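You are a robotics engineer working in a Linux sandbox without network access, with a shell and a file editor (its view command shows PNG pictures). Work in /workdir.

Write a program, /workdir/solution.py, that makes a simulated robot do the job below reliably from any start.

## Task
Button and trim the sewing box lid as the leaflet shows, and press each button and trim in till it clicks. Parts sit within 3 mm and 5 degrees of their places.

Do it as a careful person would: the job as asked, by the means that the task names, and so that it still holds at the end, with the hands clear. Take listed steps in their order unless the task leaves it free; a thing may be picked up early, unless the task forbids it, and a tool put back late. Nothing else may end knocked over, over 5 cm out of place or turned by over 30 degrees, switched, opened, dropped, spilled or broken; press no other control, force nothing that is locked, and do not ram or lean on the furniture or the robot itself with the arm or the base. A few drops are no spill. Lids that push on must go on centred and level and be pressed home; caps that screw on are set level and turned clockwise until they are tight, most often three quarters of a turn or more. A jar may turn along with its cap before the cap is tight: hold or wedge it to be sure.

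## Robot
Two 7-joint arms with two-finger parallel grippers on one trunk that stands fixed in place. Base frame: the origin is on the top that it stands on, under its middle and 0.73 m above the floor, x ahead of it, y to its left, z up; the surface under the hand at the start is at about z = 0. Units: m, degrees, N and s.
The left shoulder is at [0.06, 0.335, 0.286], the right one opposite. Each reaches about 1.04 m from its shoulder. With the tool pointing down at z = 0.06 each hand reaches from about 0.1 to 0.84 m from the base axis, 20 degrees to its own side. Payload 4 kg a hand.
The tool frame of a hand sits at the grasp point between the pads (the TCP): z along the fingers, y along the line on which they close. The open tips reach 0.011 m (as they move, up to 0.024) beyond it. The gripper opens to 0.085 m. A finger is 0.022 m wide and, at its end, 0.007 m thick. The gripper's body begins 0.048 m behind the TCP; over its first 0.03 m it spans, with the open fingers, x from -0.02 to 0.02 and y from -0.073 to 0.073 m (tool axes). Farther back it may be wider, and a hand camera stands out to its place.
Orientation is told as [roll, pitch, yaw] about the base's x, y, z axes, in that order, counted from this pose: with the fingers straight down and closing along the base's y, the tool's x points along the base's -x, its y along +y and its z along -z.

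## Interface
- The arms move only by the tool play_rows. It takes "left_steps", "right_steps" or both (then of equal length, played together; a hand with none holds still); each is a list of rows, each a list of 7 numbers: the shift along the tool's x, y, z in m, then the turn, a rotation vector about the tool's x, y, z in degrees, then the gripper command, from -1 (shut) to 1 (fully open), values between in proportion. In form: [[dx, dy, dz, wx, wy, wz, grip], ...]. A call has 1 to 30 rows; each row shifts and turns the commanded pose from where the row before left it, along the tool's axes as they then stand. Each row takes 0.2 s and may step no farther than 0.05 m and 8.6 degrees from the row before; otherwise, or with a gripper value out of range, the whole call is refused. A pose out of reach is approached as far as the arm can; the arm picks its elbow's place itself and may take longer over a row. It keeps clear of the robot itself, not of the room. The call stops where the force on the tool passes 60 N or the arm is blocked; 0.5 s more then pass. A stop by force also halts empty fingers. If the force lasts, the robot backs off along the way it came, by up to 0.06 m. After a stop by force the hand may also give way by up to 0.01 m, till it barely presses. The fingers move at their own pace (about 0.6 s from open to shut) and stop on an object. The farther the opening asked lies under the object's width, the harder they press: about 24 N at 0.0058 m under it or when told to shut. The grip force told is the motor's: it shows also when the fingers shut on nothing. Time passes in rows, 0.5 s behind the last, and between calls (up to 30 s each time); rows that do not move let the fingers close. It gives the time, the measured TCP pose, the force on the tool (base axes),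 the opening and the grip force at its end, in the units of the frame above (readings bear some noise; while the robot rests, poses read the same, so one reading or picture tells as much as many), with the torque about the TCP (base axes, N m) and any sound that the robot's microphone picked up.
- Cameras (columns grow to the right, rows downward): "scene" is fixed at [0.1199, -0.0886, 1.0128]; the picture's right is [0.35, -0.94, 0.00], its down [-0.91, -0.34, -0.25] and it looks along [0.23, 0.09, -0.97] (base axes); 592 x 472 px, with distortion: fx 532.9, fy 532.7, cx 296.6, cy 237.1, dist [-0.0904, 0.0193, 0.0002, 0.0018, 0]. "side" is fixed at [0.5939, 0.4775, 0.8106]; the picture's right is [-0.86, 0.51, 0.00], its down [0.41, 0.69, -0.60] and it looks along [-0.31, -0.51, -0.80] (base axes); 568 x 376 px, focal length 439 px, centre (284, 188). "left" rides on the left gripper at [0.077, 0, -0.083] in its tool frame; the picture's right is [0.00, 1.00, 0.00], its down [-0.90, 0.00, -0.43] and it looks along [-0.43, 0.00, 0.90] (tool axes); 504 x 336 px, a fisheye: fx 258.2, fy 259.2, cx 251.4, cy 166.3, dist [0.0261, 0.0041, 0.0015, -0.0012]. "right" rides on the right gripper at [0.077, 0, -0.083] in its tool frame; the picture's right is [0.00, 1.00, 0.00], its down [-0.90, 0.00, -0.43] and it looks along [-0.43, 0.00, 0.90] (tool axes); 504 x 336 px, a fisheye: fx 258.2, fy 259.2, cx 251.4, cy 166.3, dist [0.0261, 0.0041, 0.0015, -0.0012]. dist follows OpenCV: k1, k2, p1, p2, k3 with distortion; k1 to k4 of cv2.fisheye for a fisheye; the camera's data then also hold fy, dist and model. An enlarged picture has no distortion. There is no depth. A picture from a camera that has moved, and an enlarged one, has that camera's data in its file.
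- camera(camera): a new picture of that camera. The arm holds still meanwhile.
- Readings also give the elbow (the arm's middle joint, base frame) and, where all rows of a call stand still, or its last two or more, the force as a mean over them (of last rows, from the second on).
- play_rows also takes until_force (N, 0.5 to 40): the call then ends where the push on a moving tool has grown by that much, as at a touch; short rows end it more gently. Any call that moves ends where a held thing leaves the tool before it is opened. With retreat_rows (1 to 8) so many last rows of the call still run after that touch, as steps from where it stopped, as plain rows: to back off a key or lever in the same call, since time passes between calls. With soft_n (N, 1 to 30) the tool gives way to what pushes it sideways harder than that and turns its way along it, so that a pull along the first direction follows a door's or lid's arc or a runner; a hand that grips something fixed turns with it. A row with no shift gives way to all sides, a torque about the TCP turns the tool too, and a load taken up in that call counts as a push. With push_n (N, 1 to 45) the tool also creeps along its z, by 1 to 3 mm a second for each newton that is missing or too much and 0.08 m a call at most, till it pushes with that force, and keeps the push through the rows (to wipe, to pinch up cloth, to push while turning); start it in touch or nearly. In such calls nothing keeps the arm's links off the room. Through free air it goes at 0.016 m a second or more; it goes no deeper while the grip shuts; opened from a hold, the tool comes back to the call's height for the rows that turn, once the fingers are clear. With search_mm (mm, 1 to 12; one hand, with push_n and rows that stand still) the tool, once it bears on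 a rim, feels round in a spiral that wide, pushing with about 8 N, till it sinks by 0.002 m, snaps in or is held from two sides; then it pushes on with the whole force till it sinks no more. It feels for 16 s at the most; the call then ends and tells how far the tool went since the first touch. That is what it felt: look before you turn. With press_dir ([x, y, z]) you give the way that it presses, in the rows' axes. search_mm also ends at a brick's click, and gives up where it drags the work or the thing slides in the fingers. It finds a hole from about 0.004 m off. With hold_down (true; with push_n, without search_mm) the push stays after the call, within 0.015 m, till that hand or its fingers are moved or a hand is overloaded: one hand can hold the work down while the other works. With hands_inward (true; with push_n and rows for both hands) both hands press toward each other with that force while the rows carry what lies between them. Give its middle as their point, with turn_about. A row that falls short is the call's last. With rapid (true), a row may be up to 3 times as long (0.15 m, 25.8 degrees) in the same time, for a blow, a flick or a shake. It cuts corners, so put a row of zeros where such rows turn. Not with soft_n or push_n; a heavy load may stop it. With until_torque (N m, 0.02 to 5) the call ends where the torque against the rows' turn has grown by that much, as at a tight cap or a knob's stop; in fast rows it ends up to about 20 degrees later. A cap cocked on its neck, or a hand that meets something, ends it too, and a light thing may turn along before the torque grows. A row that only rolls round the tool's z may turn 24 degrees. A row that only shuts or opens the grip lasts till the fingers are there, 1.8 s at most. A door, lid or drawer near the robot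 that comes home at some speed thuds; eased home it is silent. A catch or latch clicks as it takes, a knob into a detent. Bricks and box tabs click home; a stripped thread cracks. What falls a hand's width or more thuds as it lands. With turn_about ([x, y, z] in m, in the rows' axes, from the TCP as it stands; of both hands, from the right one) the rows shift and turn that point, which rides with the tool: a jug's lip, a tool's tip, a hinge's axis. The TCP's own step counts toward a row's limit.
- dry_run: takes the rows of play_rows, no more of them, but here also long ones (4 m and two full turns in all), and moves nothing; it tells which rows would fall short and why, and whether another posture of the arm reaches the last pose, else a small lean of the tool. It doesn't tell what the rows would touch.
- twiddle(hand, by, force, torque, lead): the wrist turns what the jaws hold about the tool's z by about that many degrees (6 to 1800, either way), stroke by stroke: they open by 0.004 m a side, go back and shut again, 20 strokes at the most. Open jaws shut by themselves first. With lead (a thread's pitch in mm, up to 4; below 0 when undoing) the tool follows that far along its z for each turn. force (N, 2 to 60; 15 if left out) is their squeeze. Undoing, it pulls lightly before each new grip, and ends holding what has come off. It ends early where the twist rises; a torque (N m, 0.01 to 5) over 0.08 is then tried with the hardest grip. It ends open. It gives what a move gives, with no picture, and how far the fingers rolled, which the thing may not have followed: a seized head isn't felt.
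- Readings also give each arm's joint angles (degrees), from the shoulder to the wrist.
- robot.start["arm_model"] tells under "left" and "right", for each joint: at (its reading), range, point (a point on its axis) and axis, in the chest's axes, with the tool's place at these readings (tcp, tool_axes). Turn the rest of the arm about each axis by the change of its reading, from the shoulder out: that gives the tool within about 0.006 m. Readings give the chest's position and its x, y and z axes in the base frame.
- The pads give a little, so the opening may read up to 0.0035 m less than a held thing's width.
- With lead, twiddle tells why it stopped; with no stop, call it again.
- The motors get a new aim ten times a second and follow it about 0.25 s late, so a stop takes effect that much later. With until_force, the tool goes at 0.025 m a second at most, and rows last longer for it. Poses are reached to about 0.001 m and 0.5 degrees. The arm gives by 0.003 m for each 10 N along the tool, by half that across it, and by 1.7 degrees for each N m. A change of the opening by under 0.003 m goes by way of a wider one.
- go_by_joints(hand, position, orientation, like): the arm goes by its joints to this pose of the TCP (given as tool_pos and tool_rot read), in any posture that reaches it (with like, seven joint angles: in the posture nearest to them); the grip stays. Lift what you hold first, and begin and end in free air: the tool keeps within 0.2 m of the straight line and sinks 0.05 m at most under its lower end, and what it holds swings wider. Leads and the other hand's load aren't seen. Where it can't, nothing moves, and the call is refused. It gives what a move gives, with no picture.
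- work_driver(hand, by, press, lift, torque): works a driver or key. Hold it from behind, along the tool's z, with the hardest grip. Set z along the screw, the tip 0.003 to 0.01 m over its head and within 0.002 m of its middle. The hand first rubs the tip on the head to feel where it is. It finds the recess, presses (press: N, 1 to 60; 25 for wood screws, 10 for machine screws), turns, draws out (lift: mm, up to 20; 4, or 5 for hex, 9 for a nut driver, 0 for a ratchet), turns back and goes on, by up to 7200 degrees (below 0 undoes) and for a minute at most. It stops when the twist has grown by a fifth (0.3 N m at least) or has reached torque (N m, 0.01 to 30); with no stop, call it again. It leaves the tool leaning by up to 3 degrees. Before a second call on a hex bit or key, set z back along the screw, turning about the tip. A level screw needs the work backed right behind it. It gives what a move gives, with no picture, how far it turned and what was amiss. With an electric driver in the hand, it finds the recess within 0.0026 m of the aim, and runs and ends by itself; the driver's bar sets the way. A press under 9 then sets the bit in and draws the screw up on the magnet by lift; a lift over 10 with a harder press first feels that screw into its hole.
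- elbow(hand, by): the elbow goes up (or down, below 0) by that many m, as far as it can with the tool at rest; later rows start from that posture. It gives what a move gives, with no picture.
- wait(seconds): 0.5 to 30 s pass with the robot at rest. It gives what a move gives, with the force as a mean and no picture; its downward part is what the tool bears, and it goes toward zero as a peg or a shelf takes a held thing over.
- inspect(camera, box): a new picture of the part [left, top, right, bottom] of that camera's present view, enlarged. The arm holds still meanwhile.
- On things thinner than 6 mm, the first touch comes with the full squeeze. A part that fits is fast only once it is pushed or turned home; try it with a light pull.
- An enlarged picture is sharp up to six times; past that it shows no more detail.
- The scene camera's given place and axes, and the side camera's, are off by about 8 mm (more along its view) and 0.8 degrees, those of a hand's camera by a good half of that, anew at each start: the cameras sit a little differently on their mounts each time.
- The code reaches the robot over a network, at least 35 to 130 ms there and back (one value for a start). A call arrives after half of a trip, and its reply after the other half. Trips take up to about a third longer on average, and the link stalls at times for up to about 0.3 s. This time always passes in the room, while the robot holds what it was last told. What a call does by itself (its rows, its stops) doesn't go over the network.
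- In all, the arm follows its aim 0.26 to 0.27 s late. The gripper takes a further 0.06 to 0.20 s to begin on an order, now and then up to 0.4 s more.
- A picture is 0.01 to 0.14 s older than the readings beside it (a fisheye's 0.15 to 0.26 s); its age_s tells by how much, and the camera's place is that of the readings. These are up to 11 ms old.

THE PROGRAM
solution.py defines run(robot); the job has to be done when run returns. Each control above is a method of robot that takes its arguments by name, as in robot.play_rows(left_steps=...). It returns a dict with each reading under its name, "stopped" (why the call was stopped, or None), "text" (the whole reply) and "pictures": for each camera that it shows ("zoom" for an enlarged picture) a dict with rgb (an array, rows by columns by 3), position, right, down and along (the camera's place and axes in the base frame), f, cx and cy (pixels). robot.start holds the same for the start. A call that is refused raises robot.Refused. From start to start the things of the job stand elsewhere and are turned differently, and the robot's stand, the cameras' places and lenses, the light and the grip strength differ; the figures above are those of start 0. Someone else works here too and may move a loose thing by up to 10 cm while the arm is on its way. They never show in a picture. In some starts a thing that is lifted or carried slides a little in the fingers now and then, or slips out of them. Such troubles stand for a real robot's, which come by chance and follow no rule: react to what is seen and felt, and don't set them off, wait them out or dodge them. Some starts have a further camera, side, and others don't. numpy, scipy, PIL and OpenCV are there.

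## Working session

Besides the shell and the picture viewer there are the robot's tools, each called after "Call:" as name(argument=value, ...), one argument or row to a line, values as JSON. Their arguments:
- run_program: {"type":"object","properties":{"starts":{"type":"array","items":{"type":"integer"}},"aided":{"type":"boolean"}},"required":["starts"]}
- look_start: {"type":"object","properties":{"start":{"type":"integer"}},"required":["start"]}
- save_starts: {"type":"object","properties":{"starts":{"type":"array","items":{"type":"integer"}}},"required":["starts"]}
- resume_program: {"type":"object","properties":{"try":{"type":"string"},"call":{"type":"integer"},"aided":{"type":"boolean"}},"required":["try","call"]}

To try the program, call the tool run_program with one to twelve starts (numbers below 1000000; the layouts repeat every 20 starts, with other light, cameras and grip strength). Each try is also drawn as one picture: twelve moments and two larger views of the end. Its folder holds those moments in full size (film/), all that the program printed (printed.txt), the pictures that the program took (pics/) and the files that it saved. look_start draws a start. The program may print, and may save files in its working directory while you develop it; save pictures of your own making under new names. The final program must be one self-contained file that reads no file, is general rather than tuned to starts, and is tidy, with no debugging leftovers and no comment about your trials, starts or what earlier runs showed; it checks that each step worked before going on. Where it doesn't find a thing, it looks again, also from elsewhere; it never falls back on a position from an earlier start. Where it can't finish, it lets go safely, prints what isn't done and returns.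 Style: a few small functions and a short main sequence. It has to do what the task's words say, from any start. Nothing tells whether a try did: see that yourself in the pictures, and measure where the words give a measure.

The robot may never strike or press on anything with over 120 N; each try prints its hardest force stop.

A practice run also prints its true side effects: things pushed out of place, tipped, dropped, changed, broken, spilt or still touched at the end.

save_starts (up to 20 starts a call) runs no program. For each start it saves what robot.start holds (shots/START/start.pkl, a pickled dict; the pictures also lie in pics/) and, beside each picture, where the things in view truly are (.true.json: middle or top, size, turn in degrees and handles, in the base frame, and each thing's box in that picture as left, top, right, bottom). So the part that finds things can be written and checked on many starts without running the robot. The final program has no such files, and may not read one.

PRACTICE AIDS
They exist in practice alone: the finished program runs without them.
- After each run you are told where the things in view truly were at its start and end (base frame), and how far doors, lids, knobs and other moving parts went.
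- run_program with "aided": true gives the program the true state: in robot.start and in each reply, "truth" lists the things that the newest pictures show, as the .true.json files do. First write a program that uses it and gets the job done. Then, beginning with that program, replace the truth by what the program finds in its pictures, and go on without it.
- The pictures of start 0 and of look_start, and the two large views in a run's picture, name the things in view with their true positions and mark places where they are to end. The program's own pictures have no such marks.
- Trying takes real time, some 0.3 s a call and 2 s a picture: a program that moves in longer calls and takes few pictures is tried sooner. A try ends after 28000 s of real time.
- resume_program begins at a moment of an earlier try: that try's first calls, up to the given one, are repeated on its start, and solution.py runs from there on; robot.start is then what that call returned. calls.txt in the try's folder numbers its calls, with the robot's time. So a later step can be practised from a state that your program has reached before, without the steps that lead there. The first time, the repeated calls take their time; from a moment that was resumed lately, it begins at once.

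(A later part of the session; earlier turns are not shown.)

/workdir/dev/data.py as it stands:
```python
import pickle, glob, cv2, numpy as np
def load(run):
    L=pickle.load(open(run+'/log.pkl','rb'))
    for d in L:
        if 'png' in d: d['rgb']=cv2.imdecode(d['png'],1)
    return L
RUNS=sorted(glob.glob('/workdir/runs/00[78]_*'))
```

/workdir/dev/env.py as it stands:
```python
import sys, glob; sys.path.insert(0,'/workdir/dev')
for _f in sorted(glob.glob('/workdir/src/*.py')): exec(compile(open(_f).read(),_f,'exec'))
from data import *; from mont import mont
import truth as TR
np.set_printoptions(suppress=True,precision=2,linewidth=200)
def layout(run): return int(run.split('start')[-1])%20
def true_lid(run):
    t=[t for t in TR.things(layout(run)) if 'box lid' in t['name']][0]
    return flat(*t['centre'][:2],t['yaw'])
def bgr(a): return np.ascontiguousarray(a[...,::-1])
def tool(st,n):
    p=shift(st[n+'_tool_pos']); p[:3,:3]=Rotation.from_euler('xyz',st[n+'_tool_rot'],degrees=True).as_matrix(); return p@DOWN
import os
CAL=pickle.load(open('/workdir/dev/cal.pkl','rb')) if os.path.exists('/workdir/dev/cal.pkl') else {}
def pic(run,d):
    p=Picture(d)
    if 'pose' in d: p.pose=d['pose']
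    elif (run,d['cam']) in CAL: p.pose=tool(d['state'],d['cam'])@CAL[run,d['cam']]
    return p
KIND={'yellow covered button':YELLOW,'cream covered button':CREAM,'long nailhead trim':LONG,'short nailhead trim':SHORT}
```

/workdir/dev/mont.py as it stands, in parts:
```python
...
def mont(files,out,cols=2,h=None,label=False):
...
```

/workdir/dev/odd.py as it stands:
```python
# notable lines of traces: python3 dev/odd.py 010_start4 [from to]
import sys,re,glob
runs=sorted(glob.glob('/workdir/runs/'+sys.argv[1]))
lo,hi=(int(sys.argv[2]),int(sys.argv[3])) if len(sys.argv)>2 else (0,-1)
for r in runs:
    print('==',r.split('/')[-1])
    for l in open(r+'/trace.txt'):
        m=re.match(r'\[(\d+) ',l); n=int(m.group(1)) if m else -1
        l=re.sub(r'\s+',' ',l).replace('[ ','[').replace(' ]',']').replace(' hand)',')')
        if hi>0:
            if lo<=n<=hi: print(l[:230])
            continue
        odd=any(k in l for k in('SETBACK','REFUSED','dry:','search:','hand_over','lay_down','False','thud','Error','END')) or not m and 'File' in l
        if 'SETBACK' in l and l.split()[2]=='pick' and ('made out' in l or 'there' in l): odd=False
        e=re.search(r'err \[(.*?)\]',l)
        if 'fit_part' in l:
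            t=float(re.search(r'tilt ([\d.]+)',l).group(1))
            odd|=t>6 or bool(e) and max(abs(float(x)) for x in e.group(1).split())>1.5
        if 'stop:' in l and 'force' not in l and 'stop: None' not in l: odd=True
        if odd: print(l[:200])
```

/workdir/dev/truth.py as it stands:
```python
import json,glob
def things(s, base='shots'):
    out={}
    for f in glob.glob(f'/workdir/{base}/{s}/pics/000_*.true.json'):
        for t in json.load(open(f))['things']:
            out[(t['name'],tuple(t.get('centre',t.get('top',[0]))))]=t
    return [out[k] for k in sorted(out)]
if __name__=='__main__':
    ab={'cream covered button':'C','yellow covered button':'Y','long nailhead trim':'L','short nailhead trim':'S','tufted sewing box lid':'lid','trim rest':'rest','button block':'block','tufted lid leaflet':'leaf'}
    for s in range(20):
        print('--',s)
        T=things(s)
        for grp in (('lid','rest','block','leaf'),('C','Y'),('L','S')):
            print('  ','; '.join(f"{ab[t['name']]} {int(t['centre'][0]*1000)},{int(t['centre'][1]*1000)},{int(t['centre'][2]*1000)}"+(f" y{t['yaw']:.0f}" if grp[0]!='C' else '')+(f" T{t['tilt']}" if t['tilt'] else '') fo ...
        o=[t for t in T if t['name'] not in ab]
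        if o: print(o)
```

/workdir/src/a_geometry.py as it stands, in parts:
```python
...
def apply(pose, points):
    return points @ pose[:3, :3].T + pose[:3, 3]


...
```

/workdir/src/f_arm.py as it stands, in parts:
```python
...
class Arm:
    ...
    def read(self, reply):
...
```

```bash
cd /workdir && cat src/c_picture.py src/d_lid.py src/e_find.py
```

```text
# ---------------------------------------------------------------- pictures

def shades(rgb):
    """Log brightness and the log ratios R/G and G/B, which shadows leave as they are."""
    r, g, b = cv2.split(np.log(cv2.GaussianBlur(np.float32(rgb), (0, 0), 1) + 3))
    return np.dstack([(r + g) / 2, r - g, g - b])


def ramp(image, zero, one):
    return np.float32(np.clip((image - zero) / (one - zero), 0, 1))


class Picture:
    def __init__(self, data):
        self.rgb = data["rgb"]
        self.pose = shift(data["position"])
        self.pose[:3, :3] = np.column_stack([data["right"], data["down"], data["along"]])
        self.focal = np.array([data["f"], data.get("fy", data["f"])])
        self.centre = np.array([data["cx"], data["cy"]]) - 0.5
        self.model, self.dist = data.get("model"), data.get("dist")
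        tints, self.cast = shades(self.rgb[::3, ::3]).reshape(-1, 3) * [0, 1, 1], np.zeros(3)
        for spread in (0.2, 0.12, 0.08):
            self.cast = np.median([self.cast, *tints[norm(tints - self.cast, axis=1) < spread][::5]], 0)

    @property
    def eye(self):
        return self.pose[:3, 3]

    def project(self, points):
        q = (points - self.eye) @ self.pose[:3, :3]
        xy = q[..., :2] / np.maximum(q[..., 2:], 1e-3)
        r = np.maximum(norm(xy, axis=-1, keepdims=True), 1e-9)
        if self.model:
            t = np.arctan(r) if self.model == "fisheye" else r
            xy = xy * t / r * (1 + self.dist[0] * t ** 2 + self.dist[1] * t ** 4)
        return xy * self.focal + self.centre


class Camera:
    """Whoever knows better where the camera is corrects view.pose; enlarged pictures follow it."""

    def __init__(self, robot, name):
        self.robot, self.name = robot, name
        self.view = Picture(robot.camera(camera=name)["pictures"][name])

    def zoom(self, point, radius):
        """An enlarged picture of what lies within radius of the point."""
        rim = apply(facing(point, self.view.eye), rings([(radius / MM, 0)], 16))
        pixels = np.clip(self.view.project(rim), 0, self.view.rgb.shape[1::-1])
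        if np.ptp(pixels, axis=0).min() < 12:
            raise Setback(f"the {self.name} camera does not see that place")
        box = [int(v) for v in (*pixels.min(0), *pixels.max(0))]
        picture = Picture(self.robot.inspect(camera=self.name, box=box)["pictures"]["zoom"])
        picture.pose = self.view.pose
        return picture


class Patch:
    """A square of a picture, redrawn true to scale in the xy plane of a pose."""

    def __init__(self, picture, pose, reach, step):
        self.eye, self.pose, self.step, self.middle = picture.eye, pose, step, round(reach / step)
        self.points = self.place(np.dstack(np.meshgrid(*[np.arange(2 * self.middle + 1)] * 2)))
        pixels = np.float32(picture.project(self.points))
        self.seen = ((pixels > 0) & (pixels + 1 < picture.rgb.shape[1::-1])).all(-1)
        rgb = cv2.remap(np.float32(picture.rgb), pixels, None, cv2.INTER_LINEAR, None, cv2.BORDER_REPLICATE)
        self.light, self.red, self.yellow = cv2.split(np.float32(shades(rgb) - picture.cast))

    def place(self, pixels):
        return ((pixels - self.middle) * self.step) @ self.pose[:3, :2].T + self.pose[:3, 3]

    def pixels(self, points):
        eye, points = apply(inv(self.pose), self.eye), apply(inv(self.pose), points)
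        return (eye + (points - eye) * eye[2] / (eye[2] - points[..., 2:]))[..., :2] / self.step + self.middle

    def disc(self, radius):
        ticks = np.arange(-int(radius / self.step), int(radius / self.step) + 1)
        return np.uint8(np.hypot(ticks, ticks[:, None]) < radius / self.step)

    def spots(self, mask, radius):
        """For each pixel, how well the mask there makes a lone disc, up to 1."""
        inner, outer = self.disc(radius), self.disc(1.5 * radius)
        within, around = (cv2.filter2D(np.float32(mask * self.seen), -1, np.float32(d)) for d in (inner, outer))
        return within / inner.sum() - (around - within) / (outer.sum() - inner.sum())

    def peak(self, image):
        weights = np.maximum(image - 0.7 * image.max(), 0) + 1e-12
        return np.tensordot(weights, self.points) / weights.sum()

    def rectangles(self, mask):
        """Pose, length, width and filled share of the rectangle round each region."""
        for contour in cv2.findContours(np.uint8(mask & self.seen), cv2.RETR_EXTERNAL, cv2.CHAIN_APPROX_SIMPLE)[0]:
            middle, (a, b), yaw = cv2.minAreaRect(contour)
            if min(a, b) > 3:
                pose = shift(self.place(np.array(middle))) @ turn(Z * (yaw + 90 * (b > a)))
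                yield pose, max(a, b) * self.step, min(a, b) * self.step, cv2.contourArea(contour) / (a * b)

    def edges(self):
        """Complex numbers: up to 1 in size on any clear edge, at twice the angle of its normal."""
        slopes = [weight * (cv2.Sobel(channel, cv2.CV_32F, 1, 0) + 1j * cv2.Sobel(channel, cv2.CV_32F, 0, 1))
                  for weight, channel in ((1, self.light), (4, self.red), (4, self.yellow))]
        strongest = ndimage.maximum_filter(sum(abs(s) ** 2 for s in slopes), 7)
        return sum(s ** 2 for s in slopes) / (strongest + 0.1) * self.seen

    def circles(self, radius):
        """For each pixel, how clearly an edge runs round it at that radius."""
        ticks = np.arange(-int(1.3 * radius / self.step), int(1.3 * radius / self.step) + 1)
        offsets = ticks + 1j * ticks[:, None]
        ring = np.exp(-(abs(offsets) - radius / self.step) ** 2 / 1.5)
        return fftconvolve(self.edges(), ring / ring.sum() * np.exp(-2j * np.angle(offsets)), "same").real


# ---------------------------------------------------------------- the lid in pictures

def find_pad(picture, around):
    """A rough pose of the lid, from its teal pad."""
    patch = Patch(picture, shift([*around[:2], 30 * MM]), 0.5, 1.5 * MM)
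    teal = cv2.morphologyEx(cv2.medianBlur(np.uint8(patch.red < -0.35), 5), cv2.MORPH_CLOSE, patch.disc(14 * MM))
    for pose, length, width, filled in patch.rectangles(teal):
        if abs(length - PAD[0]) < 18 * MM and abs(width - PAD[1]) < 14 * MM and filled > 0.75:
            return flat(*pose[:2, 3], yaw_of(pose[:, 0]) % 180)
    raise Setback("the lid is not in view")


def find_holes(picture, lid, seats):
    """Each open hole as its place on the lid and its line of sight in the camera's axes."""
    for seat in seats:
        radius = 7.5 * MM if seat.kind.is_button else 3.6 * MM
        for hole in seat.holes:
            patch = Patch(picture, lid @ shift(hole), radius + 6 * MM, 0.3 * MM)
            brass, dark = ramp(patch.red, -0.5, -0.1), ramp(np.median(patch.light) - patch.light, 0.05, 0.35)
            score = patch.spots(brass if seat.kind.is_button else dark, radius)
            found = patch.peak(score)
            if score.max() > 0.55 and norm(found - patch.pose[:3, 3]) < 6 * MM:
                yield hole, apply(inv(picture.pose), found)


def fit_lid(pictures, around, seats):
    """The lid's pose and, from several pictures, the error of their camera's mount."""
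    rough = [find_pad(picture, around) for picture in pictures]
    found = [(p.pose, *hole) for p, lid in zip(pictures, rough) for hole in find_holes(p, lid, seats)]
    if len(found) < max(2 * len(pictures), 2):
        raise Setback("the lid's holes are not in view")
    cameras, holes, sights = map(np.array, zip(*found))

    def poses(x):
        return rough[-1] @ flat(x[0] * MM, x[1] * MM, x[2]), shift(x[3:6] * MM) @ turn(x[6:])

    def misses(x):
        lid, error = poses(x)
        seen = ((inv(cameras @ error) @ lid) @ np.c_[holes, np.ones(len(holes))][..., None])[:, :3, 0]
        return np.r_[np.cross(seen, unit(sights)).ravel() / MM, x[3:] * (0.01 if len(pictures) > 1 else 1000)]

    fit = least_squares(misses, np.zeros(9), loss="soft_l1", f_scale=0.2)
    if np.median(abs(fit.fun[:-6])) > 0.5:
        raise Setback("the lid's holes do not agree")
    return poses(fit.x)


def find_leaflet(picture, lid):
    """The leaflet's stand, its neighbour and the wall as solids, from the two big drawings of the lid."""
    patch = Patch(picture, shift([*lid[:2, 3], 60 * MM]), 0.6, 2 * MM)
    drawings = [(length * width, pose[:3, 3]) for pose, length, width, _ in patch.rectangles(patch.red < -0.25)
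                if 0.07 < length < 0.17 and width > 0.025]
    for (_, a), (_, b) in itertools.combinations(sorted(drawings, key=lambda drawing: -drawing[0]), 2):
        if abs(norm(b - a) - 0.152) < 0.012:
            right, left = sorted([a, b], key=lambda middle: middle[1])
            stand = flat(*right[:2], yaw_of(left - right) - 87.5) @ shift([-35 * MM, 125 * MM])
            shapes = [np.vstack([grid([0, 193], ends, [0]), grid([152], ends, [267])])
                      for ends in ([-213, 213], [420, 900])] + [grid([215, 400], [-900, 900], [0, 900])]
            return [solid(apply(stand, shape)) for shape in shapes]
    raise Setback("the leaflet is not in view")


# ---------------------------------------------------------------- parts in pictures

def greyness(patch):
    return ramp(np.hypot(patch.red - 0.03, patch.yellow - 0.04), 0.2, 0.13) * patch.seen


def coloured(patch, kind):
    """From 0 to 1, how well each pixel has the colour of that kind of part."""
    if kind is YELLOW:
        return ramp(patch.yellow - patch.red, 0.2, 0.35) * ramp(patch.red, 0, 0.1)
    if kind is CREAM:
        return greyness(patch)
    vivid = ramp(patch.red + patch.yellow / 2, 0.5, 0.72)
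    under_glare = 0.6 * ramp(patch.red - patch.yellow / 2, 0.15, 0.23)
    return np.maximum(vivid, under_glare) * ramp(patch.yellow - patch.red / 4, -0.03, 0.03)


def button_sightings(patch, kind):
    """For each pixel, how much a disc of the button's colour, or else its round outline, is centred there."""
    mask = coloured(patch, kind)
    outlines = 1.5 * patch.circles(10.7 * MM) * ndimage.uniform_filter(mask, round(14 * MM / patch.step))
    if kind is CREAM:  # a little lighter and warmer than the grey table round it
        tone, blur = patch.light + 2 * (patch.red + patch.yellow), 15 * MM / patch.step
        table = ndimage.gaussian_filter(tone * mask, blur) / (ndimage.gaussian_filter(mask, blur) + 1e-6)
        mask = mask * ramp(tone - table, 0.03, 0.2)
    return np.maximum(patch.spots(mask, 10.5 * MM), outlines), np.zeros(mask.shape)


def trim_sightings(patch, kind):
    """For each pixel, how well a bar of the trim's size is centred there, and at which yaw."""
    def moved(image, distance, axis):
        return np.roll(image, round(distance / patch.step), axis)

    mask, length, scores = coloured(patch, kind) * patch.seen, kind.size[0], []
    for yaw in range(0, 180, 2):
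        upright = cv2.getRotationMatrix2D((patch.middle, patch.middle), yaw, 1)
        band = cv2.blur(cv2.warpAffine(mask, upright, mask.shape), [round(s * MM / patch.step) | 1 for s in (24, 7)])
        ridge = band - (moved(band, 14 * MM, 0) + moved(band, -14 * MM, 0)) / 2
        along = [moved(ridge, d, 1) for d in np.linspace(-1, 1, 9) * (length / 2 - 12 * MM)]
        beyond = [moved(ridge, side * (length / 2 + 14 * MM), 1) for side in (-1, 1)]
        score = np.mean(along, 0) - np.std(along, 0) - np.max(beyond, 0).clip(0)
        scores.append(cv2.warpAffine(score, upright, mask.shape, flags=cv2.WARP_INVERSE_MAP))
    return np.max(scores, 0), 2.0 * np.argmax(scores, 0)


def sightings(picture, kind, around, reach):
    """(score, rough pose of its middle) for whatever looks like such a part, the best first."""
    patch = Patch(picture, shift(around), reach + kind.size[0] / 2, 1 * MM if kind.is_button else 1.5 * MM)
    scores, yaws = (button_sightings if kind.is_button else trim_sightings)(patch, kind)
    found = []
    while scores.max() > 0.3:
        best = np.unravel_index(scores.argmax(), scores.shape)
        found.append((scores[best], shift(patch.points[best]) @ turn(Z * yaws[best]) @ DOWN))
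        scores[(abs(apply(inv(found[-1][1]), patch.points)) < kind.size / 2 + 6 * MM).all(-1)] = 0
    return found


class Outline:
    """The edges in one picture, to be matched with a part's outline."""

    def __init__(self, picture, kind, middle):
        self.kind = kind
        self.patch = Patch(picture, facing(middle, picture.eye), kind.size[0] / 2 + 35 * MM,
                           0.3 * MM if kind.is_button else 0.45 * MM)
        self.edges, self.colour = self.patch.edges(), ramp(coloured(self.patch, kind), -0.3, 0.6)

    def trace(self, corners):
        """Points round a convex shape's silhouette, their pixels and their outward normals."""
        corners = corners[cv2.convexHull(np.float32(self.patch.pixels(corners)), returnPoints=False)[:, 0]]
        following = np.roll(corners, -1, 0)
        sides = (self.patch.pixels(following) - self.patch.pixels(corners)) @ [1, 1j]
        counts = np.r_[0, np.cumsum((abs(sides) * self.patch.step / (2 * MM)) ** 0.7)]
        side, share = np.divmod(np.interp(np.arange(0.5, counts[-1]), counts, range(len(counts))), 1)
        side = side.astype(int)
        points = corners[side] + (following - corners)[side] * share[:, None]
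        return points, self.patch.pixels(points) @ [1, 1j], -1j * sides[side] / abs(sides[side])

    def visible(self, pose):
        """The traces of the body and of the marks that it does not hide."""
        traces = [self.trace(apply(pose, self.kind.body))]
        _, rim, outward = traces[0]
        from_below = (self.patch.eye - pose[:3, 3]) @ pose[:3, 2] > 0
        for mark in self.kind.marks:
            trace = self.trace(apply(pose, mark))
            outside = ((trace[1][:, None] - rim) / outward).real.max(1)
            shown = (abs(outside) if from_below == (mark[0, 2] > -5 * MM) else outside) > 2
            traces.append([part[shown] for part in trace])
        return *map(np.concatenate, zip(*traces)), len(rim)

    def match(self, pose, reach):
        """For each outline point: how a twist moves it, how far off its edge is and how clear that is."""
        def read(image, pixels):
            return ndimage.map_coordinates(image, [pixels.imag, pixels.real], order=1)

        points, pixels, normals, rim = self.visible(pose)
        offsets = np.linspace(-2, 2, 25) * reach
        probes = pixels[:, None] + normals[:, None] * offsets / self.patch.step
        clear = (read(self.edges, probes) / normals[:, None] ** 2).real * np.exp(-(offsets / reach) ** 2 / 2)
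        clear[:rim] *= read(self.colour, (probes - 3 * normals[:, None])[:rim])
        across = np.array([(self.patch.pixels(points + axis * self.patch.step) @ [1, 1j] - pixels) / normals
                           for axis in (X, Y, Z)]).real.T
        moves = np.c_[across, np.cross(points - self.kind.middle(pose), across)]
        return moves, offsets[clear.argmax(1)], clear.max(1).clip(0)


def refine(outlines, pose, reaches):
    """Draws the pose to the edges near its outlines; returns how well they match, and the pose."""
    kind = outlines[0].kind
    for reach in np.array(reaches) * MM:
        moves, offsets, clear = map(np.concatenate, zip(*(outline.match(pose, reach) for outline in outlines)))
        twist = np.zeros(6)
        for _ in range(3):
            weighted = moves.T * clear / (1 + ((offsets - moves @ twist) * 2 / reach) ** 2)
            twist = np.linalg.solve(weighted @ moves + np.diag([0.1] * 3 + [1e-5] * 3), weighted @ offsets)
        pose = shift(twist[:3]) @ about(kind.middle(pose), turn(np.degrees(twist[3:]))) @ pose
    match = (clear - 0.25).sum() * MM / kind.size[:2].sum() / len(outlines)
    pierces_table = apply(pose, kind.extremes)[:, 2].min() < -3.5 * MM
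    return match - pierces_table * kind.least_match, pose


def ways_to_lie(kind, finely):
    """Turns and shifts of a part about its middle."""
    if kind.is_button:
        return [turn(heading(azimuth) * lean) for lean in range(0, 181, 45)
                for azimuth in range(0, 360, 45 if lean % 180 else 360)]
    if finely:
        return [shift(X * along * MM) @ turn(X * roll) for along in range(-12, 13, 6) for roll in range(0, 360, 45)]
    return [turn(Y * pitch) @ turn(X * roll) for pitch in range(-27, 28, 9) for roll in range(0, 360, 90)]


def fit_part(pictures, kind, sighting):
    """The best match and its pose, of all ways to lie along the first picture's line of sight."""
    eye, middle = pictures[0].eye, sighting[:3, 3]
    outlines = [Outline(picture, kind, middle) for picture in pictures]
    underside = shift(Z * kind.size[2] / 2)
    seeds = [shift((eye - middle) * (z - middle[2]) / (eye - middle)[2]) @ sighting for z in np.arange(7, 58, 8) * MM]
    for finely in (False, True):
        fits = [(0, seed @ way @ underside) for seed in seeds for way in ways_to_lie(kind, finely)]
        for reaches, kept in (((4, 3, 2), 14), ((2, 1.5, 1, 1, 0.7), 4), ((0.7, 0.5, 0.5, 0.5, 0.4), 2)):
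            fits = sorted((refine(outlines, pose, reaches) for _, pose in fits), key=lambda fit: -fit[0])[:kept]
        seeds = [pose @ inv(underside) for _, pose in fits]
    return fits[0]
```

```bash
cd /workdir && cat dev/rec.py dev/drop.py dev/build.sh dev/t_grasp.py dev/cases.py; ls runs | tail -20
```

```text
# ---- development recorder
import pickle, time, sys, traceback
np.set_printoptions(suppress=True,precision=1,linewidth=200)
LOG=[]; TRACE=open('trace.txt','w',buffering=1); R=None; BENCH=None
NAMES={YELLOW:'yellow covered button',CREAM:'cream covered button',LONG:'long nailhead trim',SHORT:'short nailhead trim'}
def say(*a): print(f'[{R.n} {R.last.get("time_s",0):.0f}s]',*a,file=TRACE)
class Rec:
    def __init__(s,r): s._r=r; s.start=r.start; s.Refused=r.Refused; s.truth=r.start.get('truth'); s.last=r.start; s.n=0
    def __getattr__(s,name):
        def f(**k):
            s.n+=1
            try: out=getattr(s._r,name)(**k)
            except s.Refused as e:
                say('   REFUSED',name,str(e)[:40],np.array(k.get('position',0))*1000,np.array(k.get('orientation',0)),k.get('hand')); raise
            if 'left_tool_pos' in out: s.last=out
            if out.get('truth'): s.truth=out['truth']
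            h='left' if 'left_steps' in k or k.get('hand')=='left' else 'right'
            if out.get('stopped') or out.get('heard'): say('   ',h,'stop:',str(out.get('stopped')).replace('the force on the tool changed by as much','force').replace('stopped ','')[:34],'| heard',out.get('heard'),np.array(out[h+'_tool_pos'])*1000,'F',out[h+'_ft_force'],'w',out[h+'_gripper_width'])
            if name=='dry_run' and 'every row is in reach' not in out['text']: say('   dry:',out['text'][:200])
            if 'search_mm' in k: say('   search:',out['stopped'])
            for key,p in (out.get('pictures') or {}).items():
                fr=sys._getframe(1); stack=[]
                while fr and len(stack)<14: stack.append(fr.f_code.co_name); fr=fr.f_back
                d=dict(p); d['png']=cv2.imencode('.png',d.pop('rgb'))[1]
                d.update(cam=k['camera'],tag='',call=s.n,stack=stack,truth=out.get('truth'),state={a:b for a,b in s.last.items() if a not in('pictures','truth','text','arm_model')})
                if BENCH:
                    cam=BENCH.scene if k['camera']=='scene' else BENCH.arms[k['camera']=='right'].camera
                    d['pose']=cam.view.pose.copy(); d['held']=[(a.name,a.kind.name,a.hold.copy()) for a in BENCH.arms if a.kind]; d['lid']=BENCH.lid; d['done']=[q.done for q in BENCH.seats]; d['obstacles']=list(BENCH.obstacles)
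                LOG.append(d)
            return out
        return f
def against(kind,pose):
    c=apply(pose,Z*(.5 if kind.is_button else -.5)*MM); s=f'{c*1000} tilt {angle(pose[:3,2],-Z):.1f}'
    T=[t for t in R.truth or [] if t['name']==NAMES[kind]]
    if T:
        t=min(T,key=lambda t:norm(c-t['centre'])); s+=f' err {(c-t["centre"])*1000} true tilt {t["tilt"]}'
    return s
def short(p): return f'{p[:3,3]*1000} lean {angle(p[:3,2],-Z):.0f} yaw {yaw_of(-p[:,0]):.0f}'
def trace(owner,name,show):
    g=owner[name] if isinstance(owner,dict) else getattr(owner,name)
    def w(*a,**k):
        try: r=g(*a,**k)
        except Setback as e:
            say(name,'SETBACK',e); raise
        try: s=show(r,*a)
        except Exception as e: s='trace Error '+repr(e)
        if str(s): say(name,s)
        return r
    if isinstance(owner,dict): owner[name]=w
    else: setattr(owner,name,w)
G=globals()
trace(G,'fit_part',lambda r,p,k,s:f'{k.name} n{len(p)} match {r[0]:.2f} '+against(k,r[1]))
trace(G,'follow',lambda r,arms,k,p,*_:f'match {r[0]:.2f} moved(tool) {(inv(arms[0].pose)@(r[1]-p))[:3,3]*1000} by {angle(r[1][:3,2],p[:3,2]):.1f} '+against(k,r[1]))
trace(G,'pick',lambda r,*a:f'{r.name} w {r.width*1000:.1f} lean in hand {lean_of(r.hold):.0f} at {r.hold[:3,3]*1000} '+short(r.pose))
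trace(G,'push_in',lambda r,arm,p:f'{r} off {(arm.pose-p)[:3,3]*1000} {arm.sounds}')
trace(Bench,'sees_hole',lambda r,*a:r)
trace(Bench,'examine',lambda r,*a:'')
trace(G,'lay_down',lambda r,*a:r*1000)
trace(G,'hand_over',lambda r,*a:f'{r.name} w {r.width*1000:.1f} at {r.hold[:3,3]*1000}')
trace(G,'insert',lambda r,b,arm,*a:f'{r.pose[:2,3]*1000} '+short(arm.pose))
trace(G,'press_home',lambda r,b,arm,s:f'DONE {s.kind.name} {arm.sounds}')
trace(Bench,'survey',lambda r,b,k:f'{k.name} {[(p[:2]*1000).astype(int).tolist() for p in r]}')
trace(Bench,'measure_lid',lambda r,b,*a:f'{b.lid[:2,3]*1000} {yaw_of(b.lid[:,0]):.2f}')
trace(Bench,'seek_leaflet',lambda r,b:[(np.array([-q[3]*1000,yaw_of(q)])) for q in b.obstacles[len(TRUNK)] if q[0]<-.5 or q[1]>.9])
_init=Bench.__init__
def init(self,*a):
    global BENCH
    _init(self,*a); BENCH=self
Bench.__init__=init
_run=run
def run(robot):
    global R
    R=Rec(robot)
    try: (G.get('main') or _run)(R)
    except Exception: say(traceback.format_exc()); print(traceback.format_exc()[-100:])
    finally: say('END cpu',time.process_time()); pickle.dump(LOG,open('log.pkl','wb'))

_t=Arm.travel
def _travel(arm,pose):
    try: _t(arm,pose)
    except Blocked as e:
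        say('travel SETBACK',e,arm.name,short(arm.pose),'->',short(pose),arm.room(arm.pose),arm.room(pose),arm.joints,arm.posture(pose),[f.name for f in traceback.extract_stack()[-5:-1]]); raise
Arm.travel=_travel


# ---- development: throw in drops
import random
DROPS=random.Random(); P_DROP=0.25
def maybe_drop(arm,goal,p,speed):
    if arm.kind and DROPS.random()<p:
        way=(inv(arm.pose)@goal)[:3,3]*DROPS.uniform(.15,1); n=int(norm(way)/speed)+1
        g=2*(arm.width+.005)/.085-1; k=max(n-4,0)
        arm.robot.play_rows(**{arm.name+'_steps':[[*(way/n).tolist(),0,0,0,-1]]*k+[[*(way/n).tolist(),0,0,0,g]]*(n-k)})
        say('INJECTED DROP SETBACK',arm.kind.name); arm.jaws(0)
_travel,_push=Arm.travel,push_in
def travel(arm,pose):
    if norm((arm.pose-pose)[:3,3])<.45 and min(arm.pose[0,3],pose[0,3])>.17: maybe_drop(arm,pose,P_DROP,.02)
    _travel(arm,pose)
Arm.travel=travel
def push_in(arm,pose):
    maybe_drop(arm,shift(Z*(arm.kind.tips[0,2]+4*MM))@pose,P_DROP/2,.004)
    return _push(arm,pose)
def main(r):
    DROPS.seed(str(r.start['left_tool_pos'])+str(r.start['left_ft_force'])); _run(r)
#!/bin/bash
# dev/build.sh [extra files]: src + recorder (+ extras) -> solution.py
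cd /workdir; cat src/*.py dev/rec.py "$@" > solution.py; python3 -m py_compile solution.py && wc -l solution.py
# python3 dev/t_grasp.py CASE... : best grasps with cost parts
exec(open('/workdir/dev/env.py').read())
def bench_for(d):
    b=Bench.__new__(Bench); b.seats=sum(leaflet_steps(),[]); b.lid=d['lid']; b.obstacles=d['obstacles']; b.arms=[]; b.failed_grasps=[]; b.false_leads=[]
    for s,f in zip(b.seats,d['done']): s.done=f
    for n in ('left','right'):
        a=Arm.__new__(Arm); a.name=n; a.obstacles=b.obstacles; a.mirror=np.diag([1.,1. if n=='left' else -1.,1,1]); a.kind=None; a.sounds=''; a.read(dict(d['state'],stopped=None)); b.arms.append(a)
    return b
def case(name):
    c=pickle.load(open(f'/workdir/dev/cases/{name}.pkl','rb')); P=[pic('',dict(d,rgb=cv2.imdecode(d['png'],1))) for d in c['views']]; kind=KIND[c['kind']]
    m,pose=fit_part(P[1:],kind,c['sighting']); g=Ground(P[0],c['sighting'][:3,3],apply(pose,kind.body))
    return bench_for(c['views'][-1]),kind,levelled(kind,pose),g
if __name__=='__main__':
  ims=[]
  for name in sys.argv[1:]:
    b,kind,part,g=case(name); O=cheapest_first(grasps(b,kind,part,g)); print(name,len(O)); seen=set()
    for cost,arm,pose,w,op in O:
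        h=inv(pose)@part; r=g.risk(apply(pose,finger_points(op))); key=round(r,1),round(op,3)
        if key in seen: continue
        seen.add(key); print(f' {cost:.2f} risk {r:.2f} {arm.name} gap {(op-w)*1000:.0f} tcp {pose[:3,3]*1000} lean {angle(pose[:3,2],-Z):.0f} inhand {lean_of(h):.0f} {h[:3,3]*1000}')
        if len(seen)>1: break
    ims.append(cv2.cvtColor(np.uint8(sum(k*v for k,v in g.chances.items())[140:260,140:260]*7000),8))
  mont(ims,'/workdir/dev/a.png',4,360)
# collects examine cases (pictures, kind, sighting, truth) from run logs into dev/cases/*.pkl
exec(open('/workdir/dev/env.py').read())
import re
os.makedirs('/workdir/dev/cases',exist_ok=True)
NAMES={v.name:k for k,v in KIND.items()}
for run in sorted(glob.glob('/workdir/runs/'+sys.argv[1])):
    L=pickle.load(open(run+'/log.pkl','rb'))
    for l in open(run+'/trace.txt'):
        m=re.match(r'\[(\d+) \S+ fit_part (\w+ \w+) n(\d)',l)
        if not m: continue
        call,kn,n=int(m[1]),m[2],int(m[3]); kind=KIND[NAMES[kn]]
        V=[d for d in L if d['call']<=call and 'examine' in d['stack']][-n-1:]
        P=[pic('',dict(d,rgb=cv2.imdecode(d['png'],1))) for d in V]
        p=P[1]; ray=p.pose[:3,:3]@np.r_[(np.array(p.rgb.shape[1::-1])/2-p.centre)/p.focal,1]; c=p.eye+ray*(.02-p.eye[2])/ray[2]
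        S=sightings(P[0],kind,c,0.05)
        if not S: continue
        s=min(S,key=lambda f:norm(f[1][:3,3]-c))[1]
        T=[t for t in V[1]['truth'] or [] if t['name']==NAMES[kn] and norm(t['centre'][:2]-s[:2,3])<.02]
        pickle.dump(dict(views=V,kind=NAMES[kn],sighting=s,truth=T[0] if T else None),open(f'/workdir/dev/cases/{run.split("/")[-1]}_{call}.pkl','wb'))
015_start69
015_start70
015_start71
015_start72
015_start74
015_start76
015_start77
015_start78
015_start79
016_start76
017_start76
018_start76
019_start80
019_start81
019_start83
019_start85
019_start87
019_start88
019_start93
019_start96
```

```bash
cd /workdir && for s in 81 88 87 96; do echo == $s; python3 dev/odd.py "019_start$s" | cut -c1-170 | grep -n "cannot be reached\|met some" | head -5; done; cat dev/v1.py; (timeout 550 python3 dev/cases.py '019_*'; ls dev/cases | grep -c ^019)
```

```text
== 81
10:[286 515s] pick SETBACK the cream button cannot be reached 
24:[543 978s] pick SETBACK the cream button cannot be reached 
28:[576 1034s] pick SETBACK the cream button cannot be reached 
32:[609 1088s] pick SETBACK the cream button cannot be reached 
36:[699 1229s] pick SETBACK the cream button cannot be reached 
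== 88
5:[90 156s] pick SETBACK the yellow button cannot be reached 
8:[281 487s] pick SETBACK the yellow button cannot be reached 
10:[297 517s] pick SETBACK the yellow button cannot be reached 
12:[313 546s] pick SETBACK the yellow button cannot be reached 
14:[329 576s] pick SETBACK the yellow button cannot be reached 
== 87
4:[317 588s] pick SETBACK the fingers met something on their way to the cream button 
21:[717 1310s] pick SETBACK the short trim cannot be reached 
23:[731 1331s] pick SETBACK the short trim cannot be reached 
25:[751 1368s] pick SETBACK the fingers met something on their way to the short trim 
27:[767 1387s] pick SETBACK the short trim cannot be reached 
== 96
9:[221 393s] pick SETBACK the fingers met something on their way to the yellow button 
11:[240 435s] pick SETBACK the fingers met something on their way to the yellow button 
13:[259 472s] pick SETBACK the fingers met something on their way to the yellow button 
15:[279 508s] pick SETBACK the fingers met something on their way to the yellow button 
17:[298 544s] pick SETBACK the fingers met something on their way to the yellow button 
# python3 dev/v1.py RUN lo hi [cols h] -> dev/a.png
exec(open('/workdir/dev/env.py').read())
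run,lo,hi=sys.argv[1],int(sys.argv[2]),int(sys.argv[3])
L=[d for d in load('/workdir/runs/'+run) if lo<=d['call']<=hi]
print([(d['call'],d['cam']) for d in L])
ims=[bgr(pic('',d).rgb) for d in L]
mont(ims,'/workdir/dev/a.png',int(sys.argv[4]) if len(sys.argv)>4 else 2,int(sys.argv[5]) if len(sys.argv)>5 else 450)
211
```

```bash
cd /workdir && ls dev/cases | grep -E "019_start(81_(28|54)|88_(9|8|28)|87_(71|74|31)|96_2[012])"; cat > dev/v_case.py <<'E'
# python3 dev/v_case.py CASE... : close pictures of cases -> dev/a.png
exec(open('/workdir/dev/env.py').read())
ims=[]
for name in sys.argv[1:]:
    c=pickle.load(open(f'/workdir/dev/cases/{name}.pkl','rb')); P=[pic('',dict(d,rgb=cv2.imdecode(d['png'],1))) for d in c['views']]
    ims+=[bgr(p.rgb) for p in (P+P[-1:])[:4]]
    t=c['truth']; lid=c['views'][-1]['lid']
    if t: print(name,'in lid frame',(apply(inv(lid),np.array(t['centre']))*1000).round(1),t['tilt'])
mont(ims,'/workdir/dev/a.png',4,260)
E
grep -B3 -m1 "cannot be reached" runs/019_start81/trace.txt; grep -B2 -A8 -m1 "cannot be reached" runs/019_start88/trace.txt | cut -c1-180
```

```text
019_start81_286.pkl
019_start81_543.pkl
019_start87_311.pkl
019_start87_717.pkl
019_start87_745.pkl
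019_start88_281.pkl
019_start88_90.pkl
019_start96_215.pkl
[269 491s] INJECTED DROP SETBACK cream button
[270 492s] insert SETBACK the cream button slipped out of the fingers
[286 515s] fit_part cream button n3 match 0.26 [285.3 -29.3  11.1] tilt 92.6 err [ 0.3 -0.3  0.1] true tilt 90
[286 515s] pick SETBACK the cream button cannot be reached
[74 139s] insert SETBACK the yellow button slipped out of the fingers
[90 156s] fit_part yellow button n3 match 0.42 [467.4 -33.7  10.7] tilt 89.7 err [ 0.4 -0.7  0.7] true tilt 90
[90 156s] pick SETBACK the yellow button cannot be reached
[92 165s] examine SETBACK no hand gets a view of that place
[95 169s] measure_lid [ 356.7 -124.9] 90.07
[99 173s] survey yellow button [[432, 189], [158, 34], [480, 175]]
[110 187s] fit_part yellow button n3 match 0.48 [435.6 199.8  13.9] tilt 1.3 err [ 0.6 -0.2 -0.1] true tilt 0
[115 198s] follow match 0.51 moved(tool) [-0.4 -0.1 -1.5] by 16.1 [434.9 199.7  15.4] tilt 16.1 err [-0.1 -0.3  1.4] true tilt 0
[118 208s] pick left w 21.4 lean in hand 0 at [ 0.2 -0.  24.9] [434.8 199.8 105.5] lean 0 yaw -165
[121 212s] sees_hole True
[123 218s] push_in True off [ 0.  -0.4  7.1] 
```

```bash
cd /workdir && python3 dev/v_case.py 019_start81_286 019_start88_90 019_start87_717 019_start96_215; grep -A14 -m1 "INJECTED.*yellow" runs/019_start96/trace.txt | cut -c1-170 | head -3;  sed -n '/^\[215 /,/^\[240 /p' runs/019_start96/trace.txt | cut -c1-190; sed -n '/^\[745 /,/^\[752 /p' runs/019_start87/trace.txt | cut -c1-190
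```

```text
019_start81_286 in lid frame [145.8  72.2  11. ] 90
019_start88_90 in lid frame [  91.4 -110.9   10. ] 90
019_start87_717 in lid frame [-143.3    0.1    7. ] 90
019_start96_215 in lid frame [137.3 -39.9  20. ] 141
[74 135s] INJECTED DROP SETBACK yellow button
[75 136s] insert SETBACK the yellow button slipped out of the fingers
[90 153s] fit_part yellow button n3 match 0.57 [242.6  53.5  13.7] tilt 179.2 err [-0.4  0.5 -0.3] true tilt 180
[215 378s] fit_part yellow button n3 match 0.36 [393.2  78.   20.9] tilt 141.3 err [ 0.2 -0.   0.9] true tilt 141
[220 388s] follow match 0.35 moved(tool) [-0.5 -0.8  1.4] by 2.4 [392.7  77.   19.7] tilt 143.7 err [-0.3 -1.  -0.3] true tilt 141
[221 393s]     left stop: in row 21 (left hand): force as wa | heard None [388.8  97.9  48.6] F [-0.6, 0.7, 0.7] w 0.0312
[221 393s] pick SETBACK the fingers met something on their way to the yellow button
[233 408s] fit_part yellow button n3 match 0.35 [393.3  78.1  20.4] tilt 143.3 err [0.3 0.1 0.4] true tilt 142
[239 430s] follow match 0.54 moved(tool) [-0.5  0.2  1.3] by 0.6 [393.3  78.   19. ] tilt 143.3 err [ 0.3  0.  -1. ] true tilt 142
[240 435s]     right stop: in row 22 (right hand): force as w | heard None [390.   98.5  48.7] F [-0.7, -0.7, 1.1] w 0.0307
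[745 1352s] fit_part short trim n3 match 0.10 [ 357.  -219.7    6. ] tilt 82.7 err [-0.  -1.7 -1. ] true tilt 90
[750 1363s] follow match 0.11 moved(tool) [ 1.9 -1.5 -2.7] by 1.2 [ 358.9 -218.3    9.2] tilt 91.2 err [ 1.9 -0.3  2.2] true tilt 90
[751 1368s]     right stop: in row 24 (right hand): force as w | heard None [ 406.3 -226.5   40.1] F [-0.1, -0.1, 0.4] w 0.0148
[751 1368s] pick SETBACK the fingers met something on their way to the short trim
[767 1387s] fit_part short trim n3 match 0.10 [ 356.9 -219.4    6.2] tilt 83.5 err [-0.1 -1.4 -0.8] true tilt 90
[767 1387s] pick SETBACK the short trim cannot be reached
[781 1407s] fit_part short trim n3 match 0.10 [ 357.  -219.7    6.2] tilt 82.4 err [ 0.  -1.7 -0.8] true tilt 90
[786 1424s] follow match 0.05 moved(tool) [-0.3  1.  -2.1] by 3.2 [ 357.3 -218.6    8.8] tilt 93.2 err [ 0.3 -0.6  1.8] true tilt 90
[787 1430s]     right stop: in row 24 (right hand): force as w | heard None [ 406.6 -226.7   40.3] F [-0.6, 0.3, 1.6] w 0.0148
[787 1430s] pick SETBACK the fingers met something on their way to the short trim
[803 1449s] fit_part short trim n3 match 0.11 [ 356.6 -218.8    6.4] tilt 82.2 err [-0.4 -0.8 -0.6] true tilt 90
[803 1449s] pick SETBACK the short trim cannot be reached
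[817 1471s] fit_part short trim n3 match 0.10 [ 356.5 -218.8    6.6] tilt 82.9 err [-0.5 -0.8 -0.4] true tilt 90
[817 1471s] pick SETBACK the short trim cannot be reached
[831 1492s] fit_part short trim n3 match 0.10 [ 356.7 -218.8    6.9] tilt 82.6 err [-0.3 -0.8 -0.1] true tilt 90
[831 1492s] pick SETBACK the short trim cannot be reached
[845 1513s] fit_part short trim n3 match 0.10 [ 356.4 -218.9    6. ] tilt 82.8 err [-0.6 -0.9 -1. ] true tilt 90
[845 1513s] pick SETBACK the short trim cannot be reached
[859 1535s] fit_part short trim n3 match 0.10 [ 356.4 -218.5    6.2] tilt 87.4 err [-0.6 -0.5 -0.8] true tilt 90
[859 1535s] pick SETBACK the short trim cannot be reached
[873 1557s] fit_part short trim n3 match 0.10 [ 356.5 -219.     6.3] tilt 84.0 err [-0.5 -1.  -0.7] true tilt 90
[873 1557s] pick SETBACK the short trim cannot be reached
[887 1578s] fit_part short trim n3 match 0.10 [ 356.3 -219.     5.9] tilt 83.1 err [-0.7 -1.  -1.1] true tilt 90
[887 1578s] pick SETBACK the short trim cannot be reached
[901 1601s] fit_part short trim n3 match 0.10 [ 356.5 -218.9    6.2] tilt 83.2 err [-0.5 -0.9 -0.8] true tilt 90
[901 1601s] pick SETBACK the short trim cannot be reached
[915 1622s] fit_part short trim n3 match 0.10 [ 356.4 -218.8    6.1] tilt 82.9 err [-0.6 -0.8 -0.9] true tilt 90
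[915 1622s] pick SETBACK the short trim cannot be reached
[929 1644s] fit_part short trim n3 match 0.10 [ 356.3 -219.     6.7] tilt 82.7 err [-0.7 -1.  -0.3] true tilt 90
[929 1644s] pick SETBACK the short trim cannot be reached
[943 1666s] fit_part short trim n3 match 0.10 [ 356.7 -218.8    6.2] tilt 83.0 err [-0.3 -0.8 -0.8] true tilt 90
[943 1666s] pick SETBACK the short trim cannot be reached
[957 1688s] fit_part short trim n3 match 0.11 [ 356.6 -218.9    6.3] tilt 82.6 err [-0.4 -0.9 -0.7] true tilt 90
[957 1688s] pick SETBACK the short trim cannot be reached
[971 1710s] fit_part short trim n3 match 0.10 [ 356.9 -219.     6.5] tilt 82.6 err [-0.1 -1.  -0.5] true tilt 90
[971 1710s] pick SETBACK the short trim cannot be reached
[985 1730s] fit_part short trim n3 match 0.10 [ 356.4 -219.     6.4] tilt 82.8 err [-0.6 -1.  -0.6] true tilt 90
[985 1730s] pick SETBACK the short trim cannot be reached
[999 1751s] fit_part short trim n3 match 0.10 [ 356.5 -219.1    6.6] tilt 82.8 err [-0.5 -1.1 -0.4] true tilt 90
[999 1751s] pick SETBACK the short trim cannot be reached
[1013 1773s] fit_part short trim n3 match 0.10 [ 356.7 -218.9    6.6] tilt 82.7 err [-0.3 -0.9 -0.4] true tilt 90
[1013 1773s] pick SETBACK the short trim cannot be reached
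[1027 1794s] fit_part short trim n3 match 0.10 [ 356.5 -219.     6.3] tilt 83.5 err [-0.5 -1.  -0.7] true tilt 90
[1027 1794s] pick SETBACK the short trim cannot be reached
[1041 1814s] fit_part short trim n3 match 0.10 [ 356.7 -219.1    6.8] tilt 82.4 err [-0.3 -1.1 -0.2] true tilt 90
[1041 1814s] pick SETBACK the short trim cannot be reached
[1055 1834s] fit_part short trim n3 match 0.10 [ 356.7 -218.9    6.4] tilt 82.7 err [-0.3 -0.9 -0.6] true tilt 90
[1055 1834s] pick SETBACK the short trim cannot be reached
[1056 1843s] END cpu 270.619553214
```

View /workdir/dev/a.png

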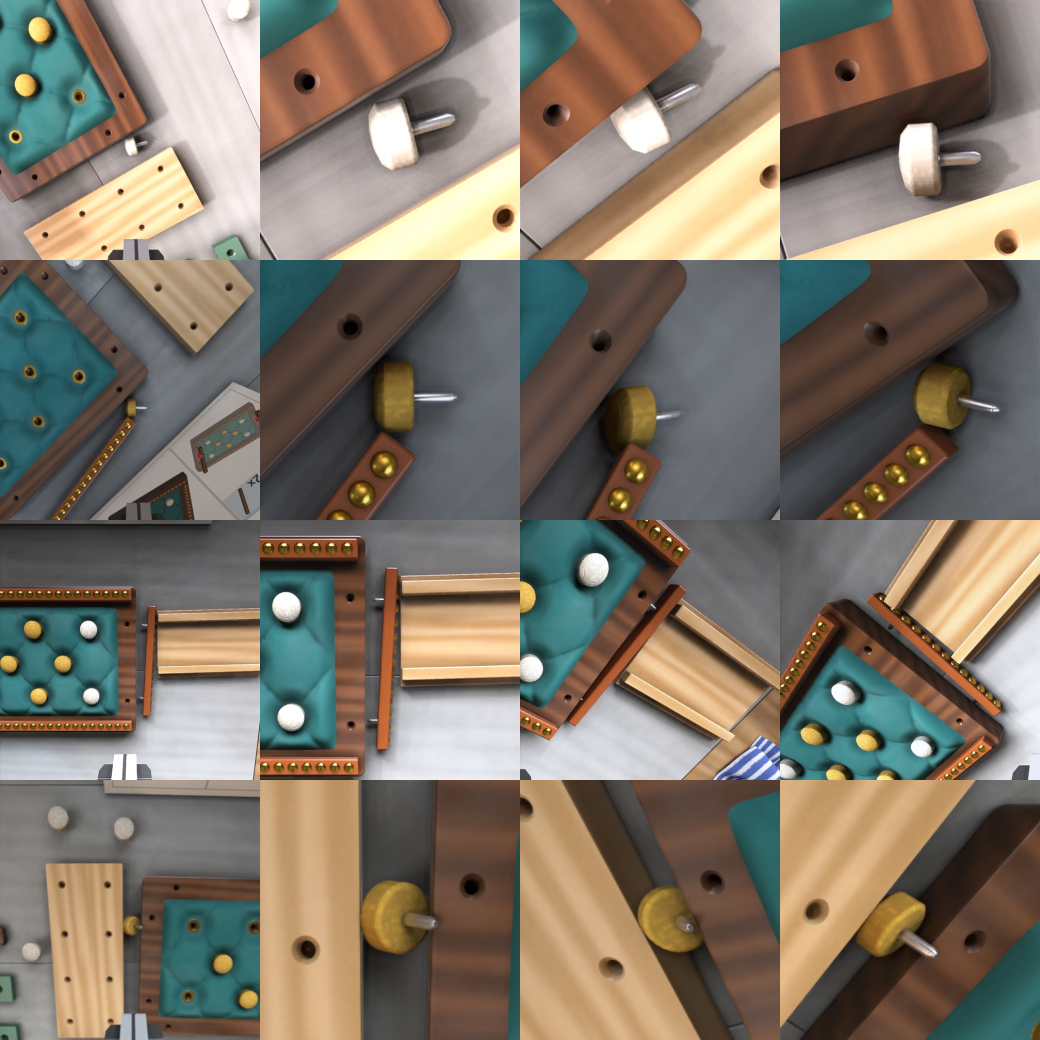

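```bash
cd /workdir && python3 dev/t_grasp.py 019_start96_215 019_start87_311 | cut -c1-170; grep -A3 "^\[311 " runs/019_start87/trace.txt | cut -c1-170; for s in 81:543 88:281 87:717 96:215; do grep -E "^ *${s#*:}[ .:]" runs/019_start${s%:*}/calls.txt | cut -c1-120; done; head -3 runs/019_start81/calls.txt | cut -c1-150; ls dev; cat dev/ed.py; grep -c "INJECTED" runs/019_*/trace.txt; grep -c "slipped" runs/01[045]_*/trace.txt | tr '\n' ' '
```

```text
019_start96_215 56
 7.24 risk 1.31 left gap 9 tcp [390.68  94.53  32.56] lean 25 inhand 120 [-10.33   0.    17.5 ]
 7.49 risk 1.19 left gap 9 tcp [390.44  95.11  33.92] lean 25 inhand 120 [-10.33   0.    19.  ]
019_start87_311 4042
 0.63 risk 0.12 left gap 9 tcp [483.51  84.84  39.11] lean 0 inhand 0 [ 0.  0. 25.]
 0.71 risk 0.00 left gap 9 tcp [483.51  84.84  39.11] lean 0 inhand 0 [ 0.  0. 25.]
[311 570s] fit_part cream button n3 match 0.48 [483.7  85.   13.6] tilt 1.6 err [-0.3 -0.  -0.4] true tilt 0
[316 583s] follow match 0.54 moved(tool) [-0.1 -0.1  0.4] by 2.5 [483.4  84.8  13.3] tilt 2.5 err [-0.6 -0.2 -0.7] true tilt 0
[317 588s]     left stop: in row 24 (left hand): force as wa | heard None [483.   84.8  43.1] F [0.0, 0.4, 0.9] w 0.0307
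[317 588s] pick SETBACK the fingers met something on their way to the cream button
543 977.8 s inspect
281 487.1 s inspect
717 1318.0 s go_by_joints
215 377.8 s inspect
1 1.1 s wait
2 1.1 s camera
3 2.3 s wait
a.png
b.png
ba.py
build.sh
cal.pkl
cases
cases.py
data.py
drop.py
e1.py
e2.py
e3.py
e4.py
e5.py
ed.py
env.py
lib0.py
m0.png
m12.png
m16.png
m4.png
m8.png
meas.py
mock.py
mont.py
montage.py
obs.pkl
odd.py
rec.py
t_cal.py
t_cal2.py
t_case.py
t_fit.py
t_grasp.py
t_marg.py
t_sight.py
t_slide.py
t_wide.py
truth.py
v1.py
v2.py
v3.py
v4.py
v_case.py
wide.pkl
wide.py
wide_f.pkl
x_grip.py
def sub(f,a,b):
    s=open(f).read(); assert s.count(a)==1,(f,a,s.count(a))
    open(f,'w').write(s.replace(a,b))
def between(f,a,b,new):
    s=open(f).read(); assert s.count(a)==1,(f,a,s.count(a)); i=s.index(a); j=s.index(b,i+1) if b else len(s)
    open(f,'w').write(s[:i]+new+s[j:])
import glob
A,B,C,D,E,F,G,H,*_,M=sorted(glob.glob('/workdir/src/*.py'))
runs/019_start80/trace.txt:8
runs/019_start81/trace.txt:6
runs/019_start83/trace.txt:0
runs/019_start85/trace.txt:3
runs/019_start87/trace.txt:3
runs/019_start88/trace.txt:1
runs/019_start93/trace.txt:2
runs/019_start96/trace.txt:2
runs/010_start0/trace.txt:0 runs/010_start1/trace.txt:0 runs/010_start12/trace.txt:0 runs/010_start18/trace.txt:2 runs/010_start19/trace.txt:0 runs/010_start3/trace.txt:0 runs/010_start4/trace.txt:1 runs/010_start5/trace.txt:0 runs/010_start7/trace.txt:0 runs/010_start9/trace.txt:0 runs/014_start43/trace.txt:3 runs/014_start45/trace.txt:0 runs/014_start48/trace.txt:0 runs/014_start49/trace.txt:0 runs/014_start50/trace.txt:1 runs/014_start52/trace.txt:1 runs/014_start53/trace.txt:1 runs/014_start55/trace.txt:0 runs/014_start59/trace.txt:0 runs/015_start62/trace.txt:0 runs/015_start64/trace.txt:0 runs/015_start66/trace.txt:0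 runs/015_start69/trace.txt:0 runs/015_start70/trace.txt:0 runs/015_start71/trace.txt:0 runs/015_start72/trace.txt:2 runs/015_start74/trace.txt:0 runs/015_start76/trace.txt:1 runs/015_start77/trace.txt:2 runs/015_start78/trace.txt:0 runs/015_start79/trace.txt:0 
```

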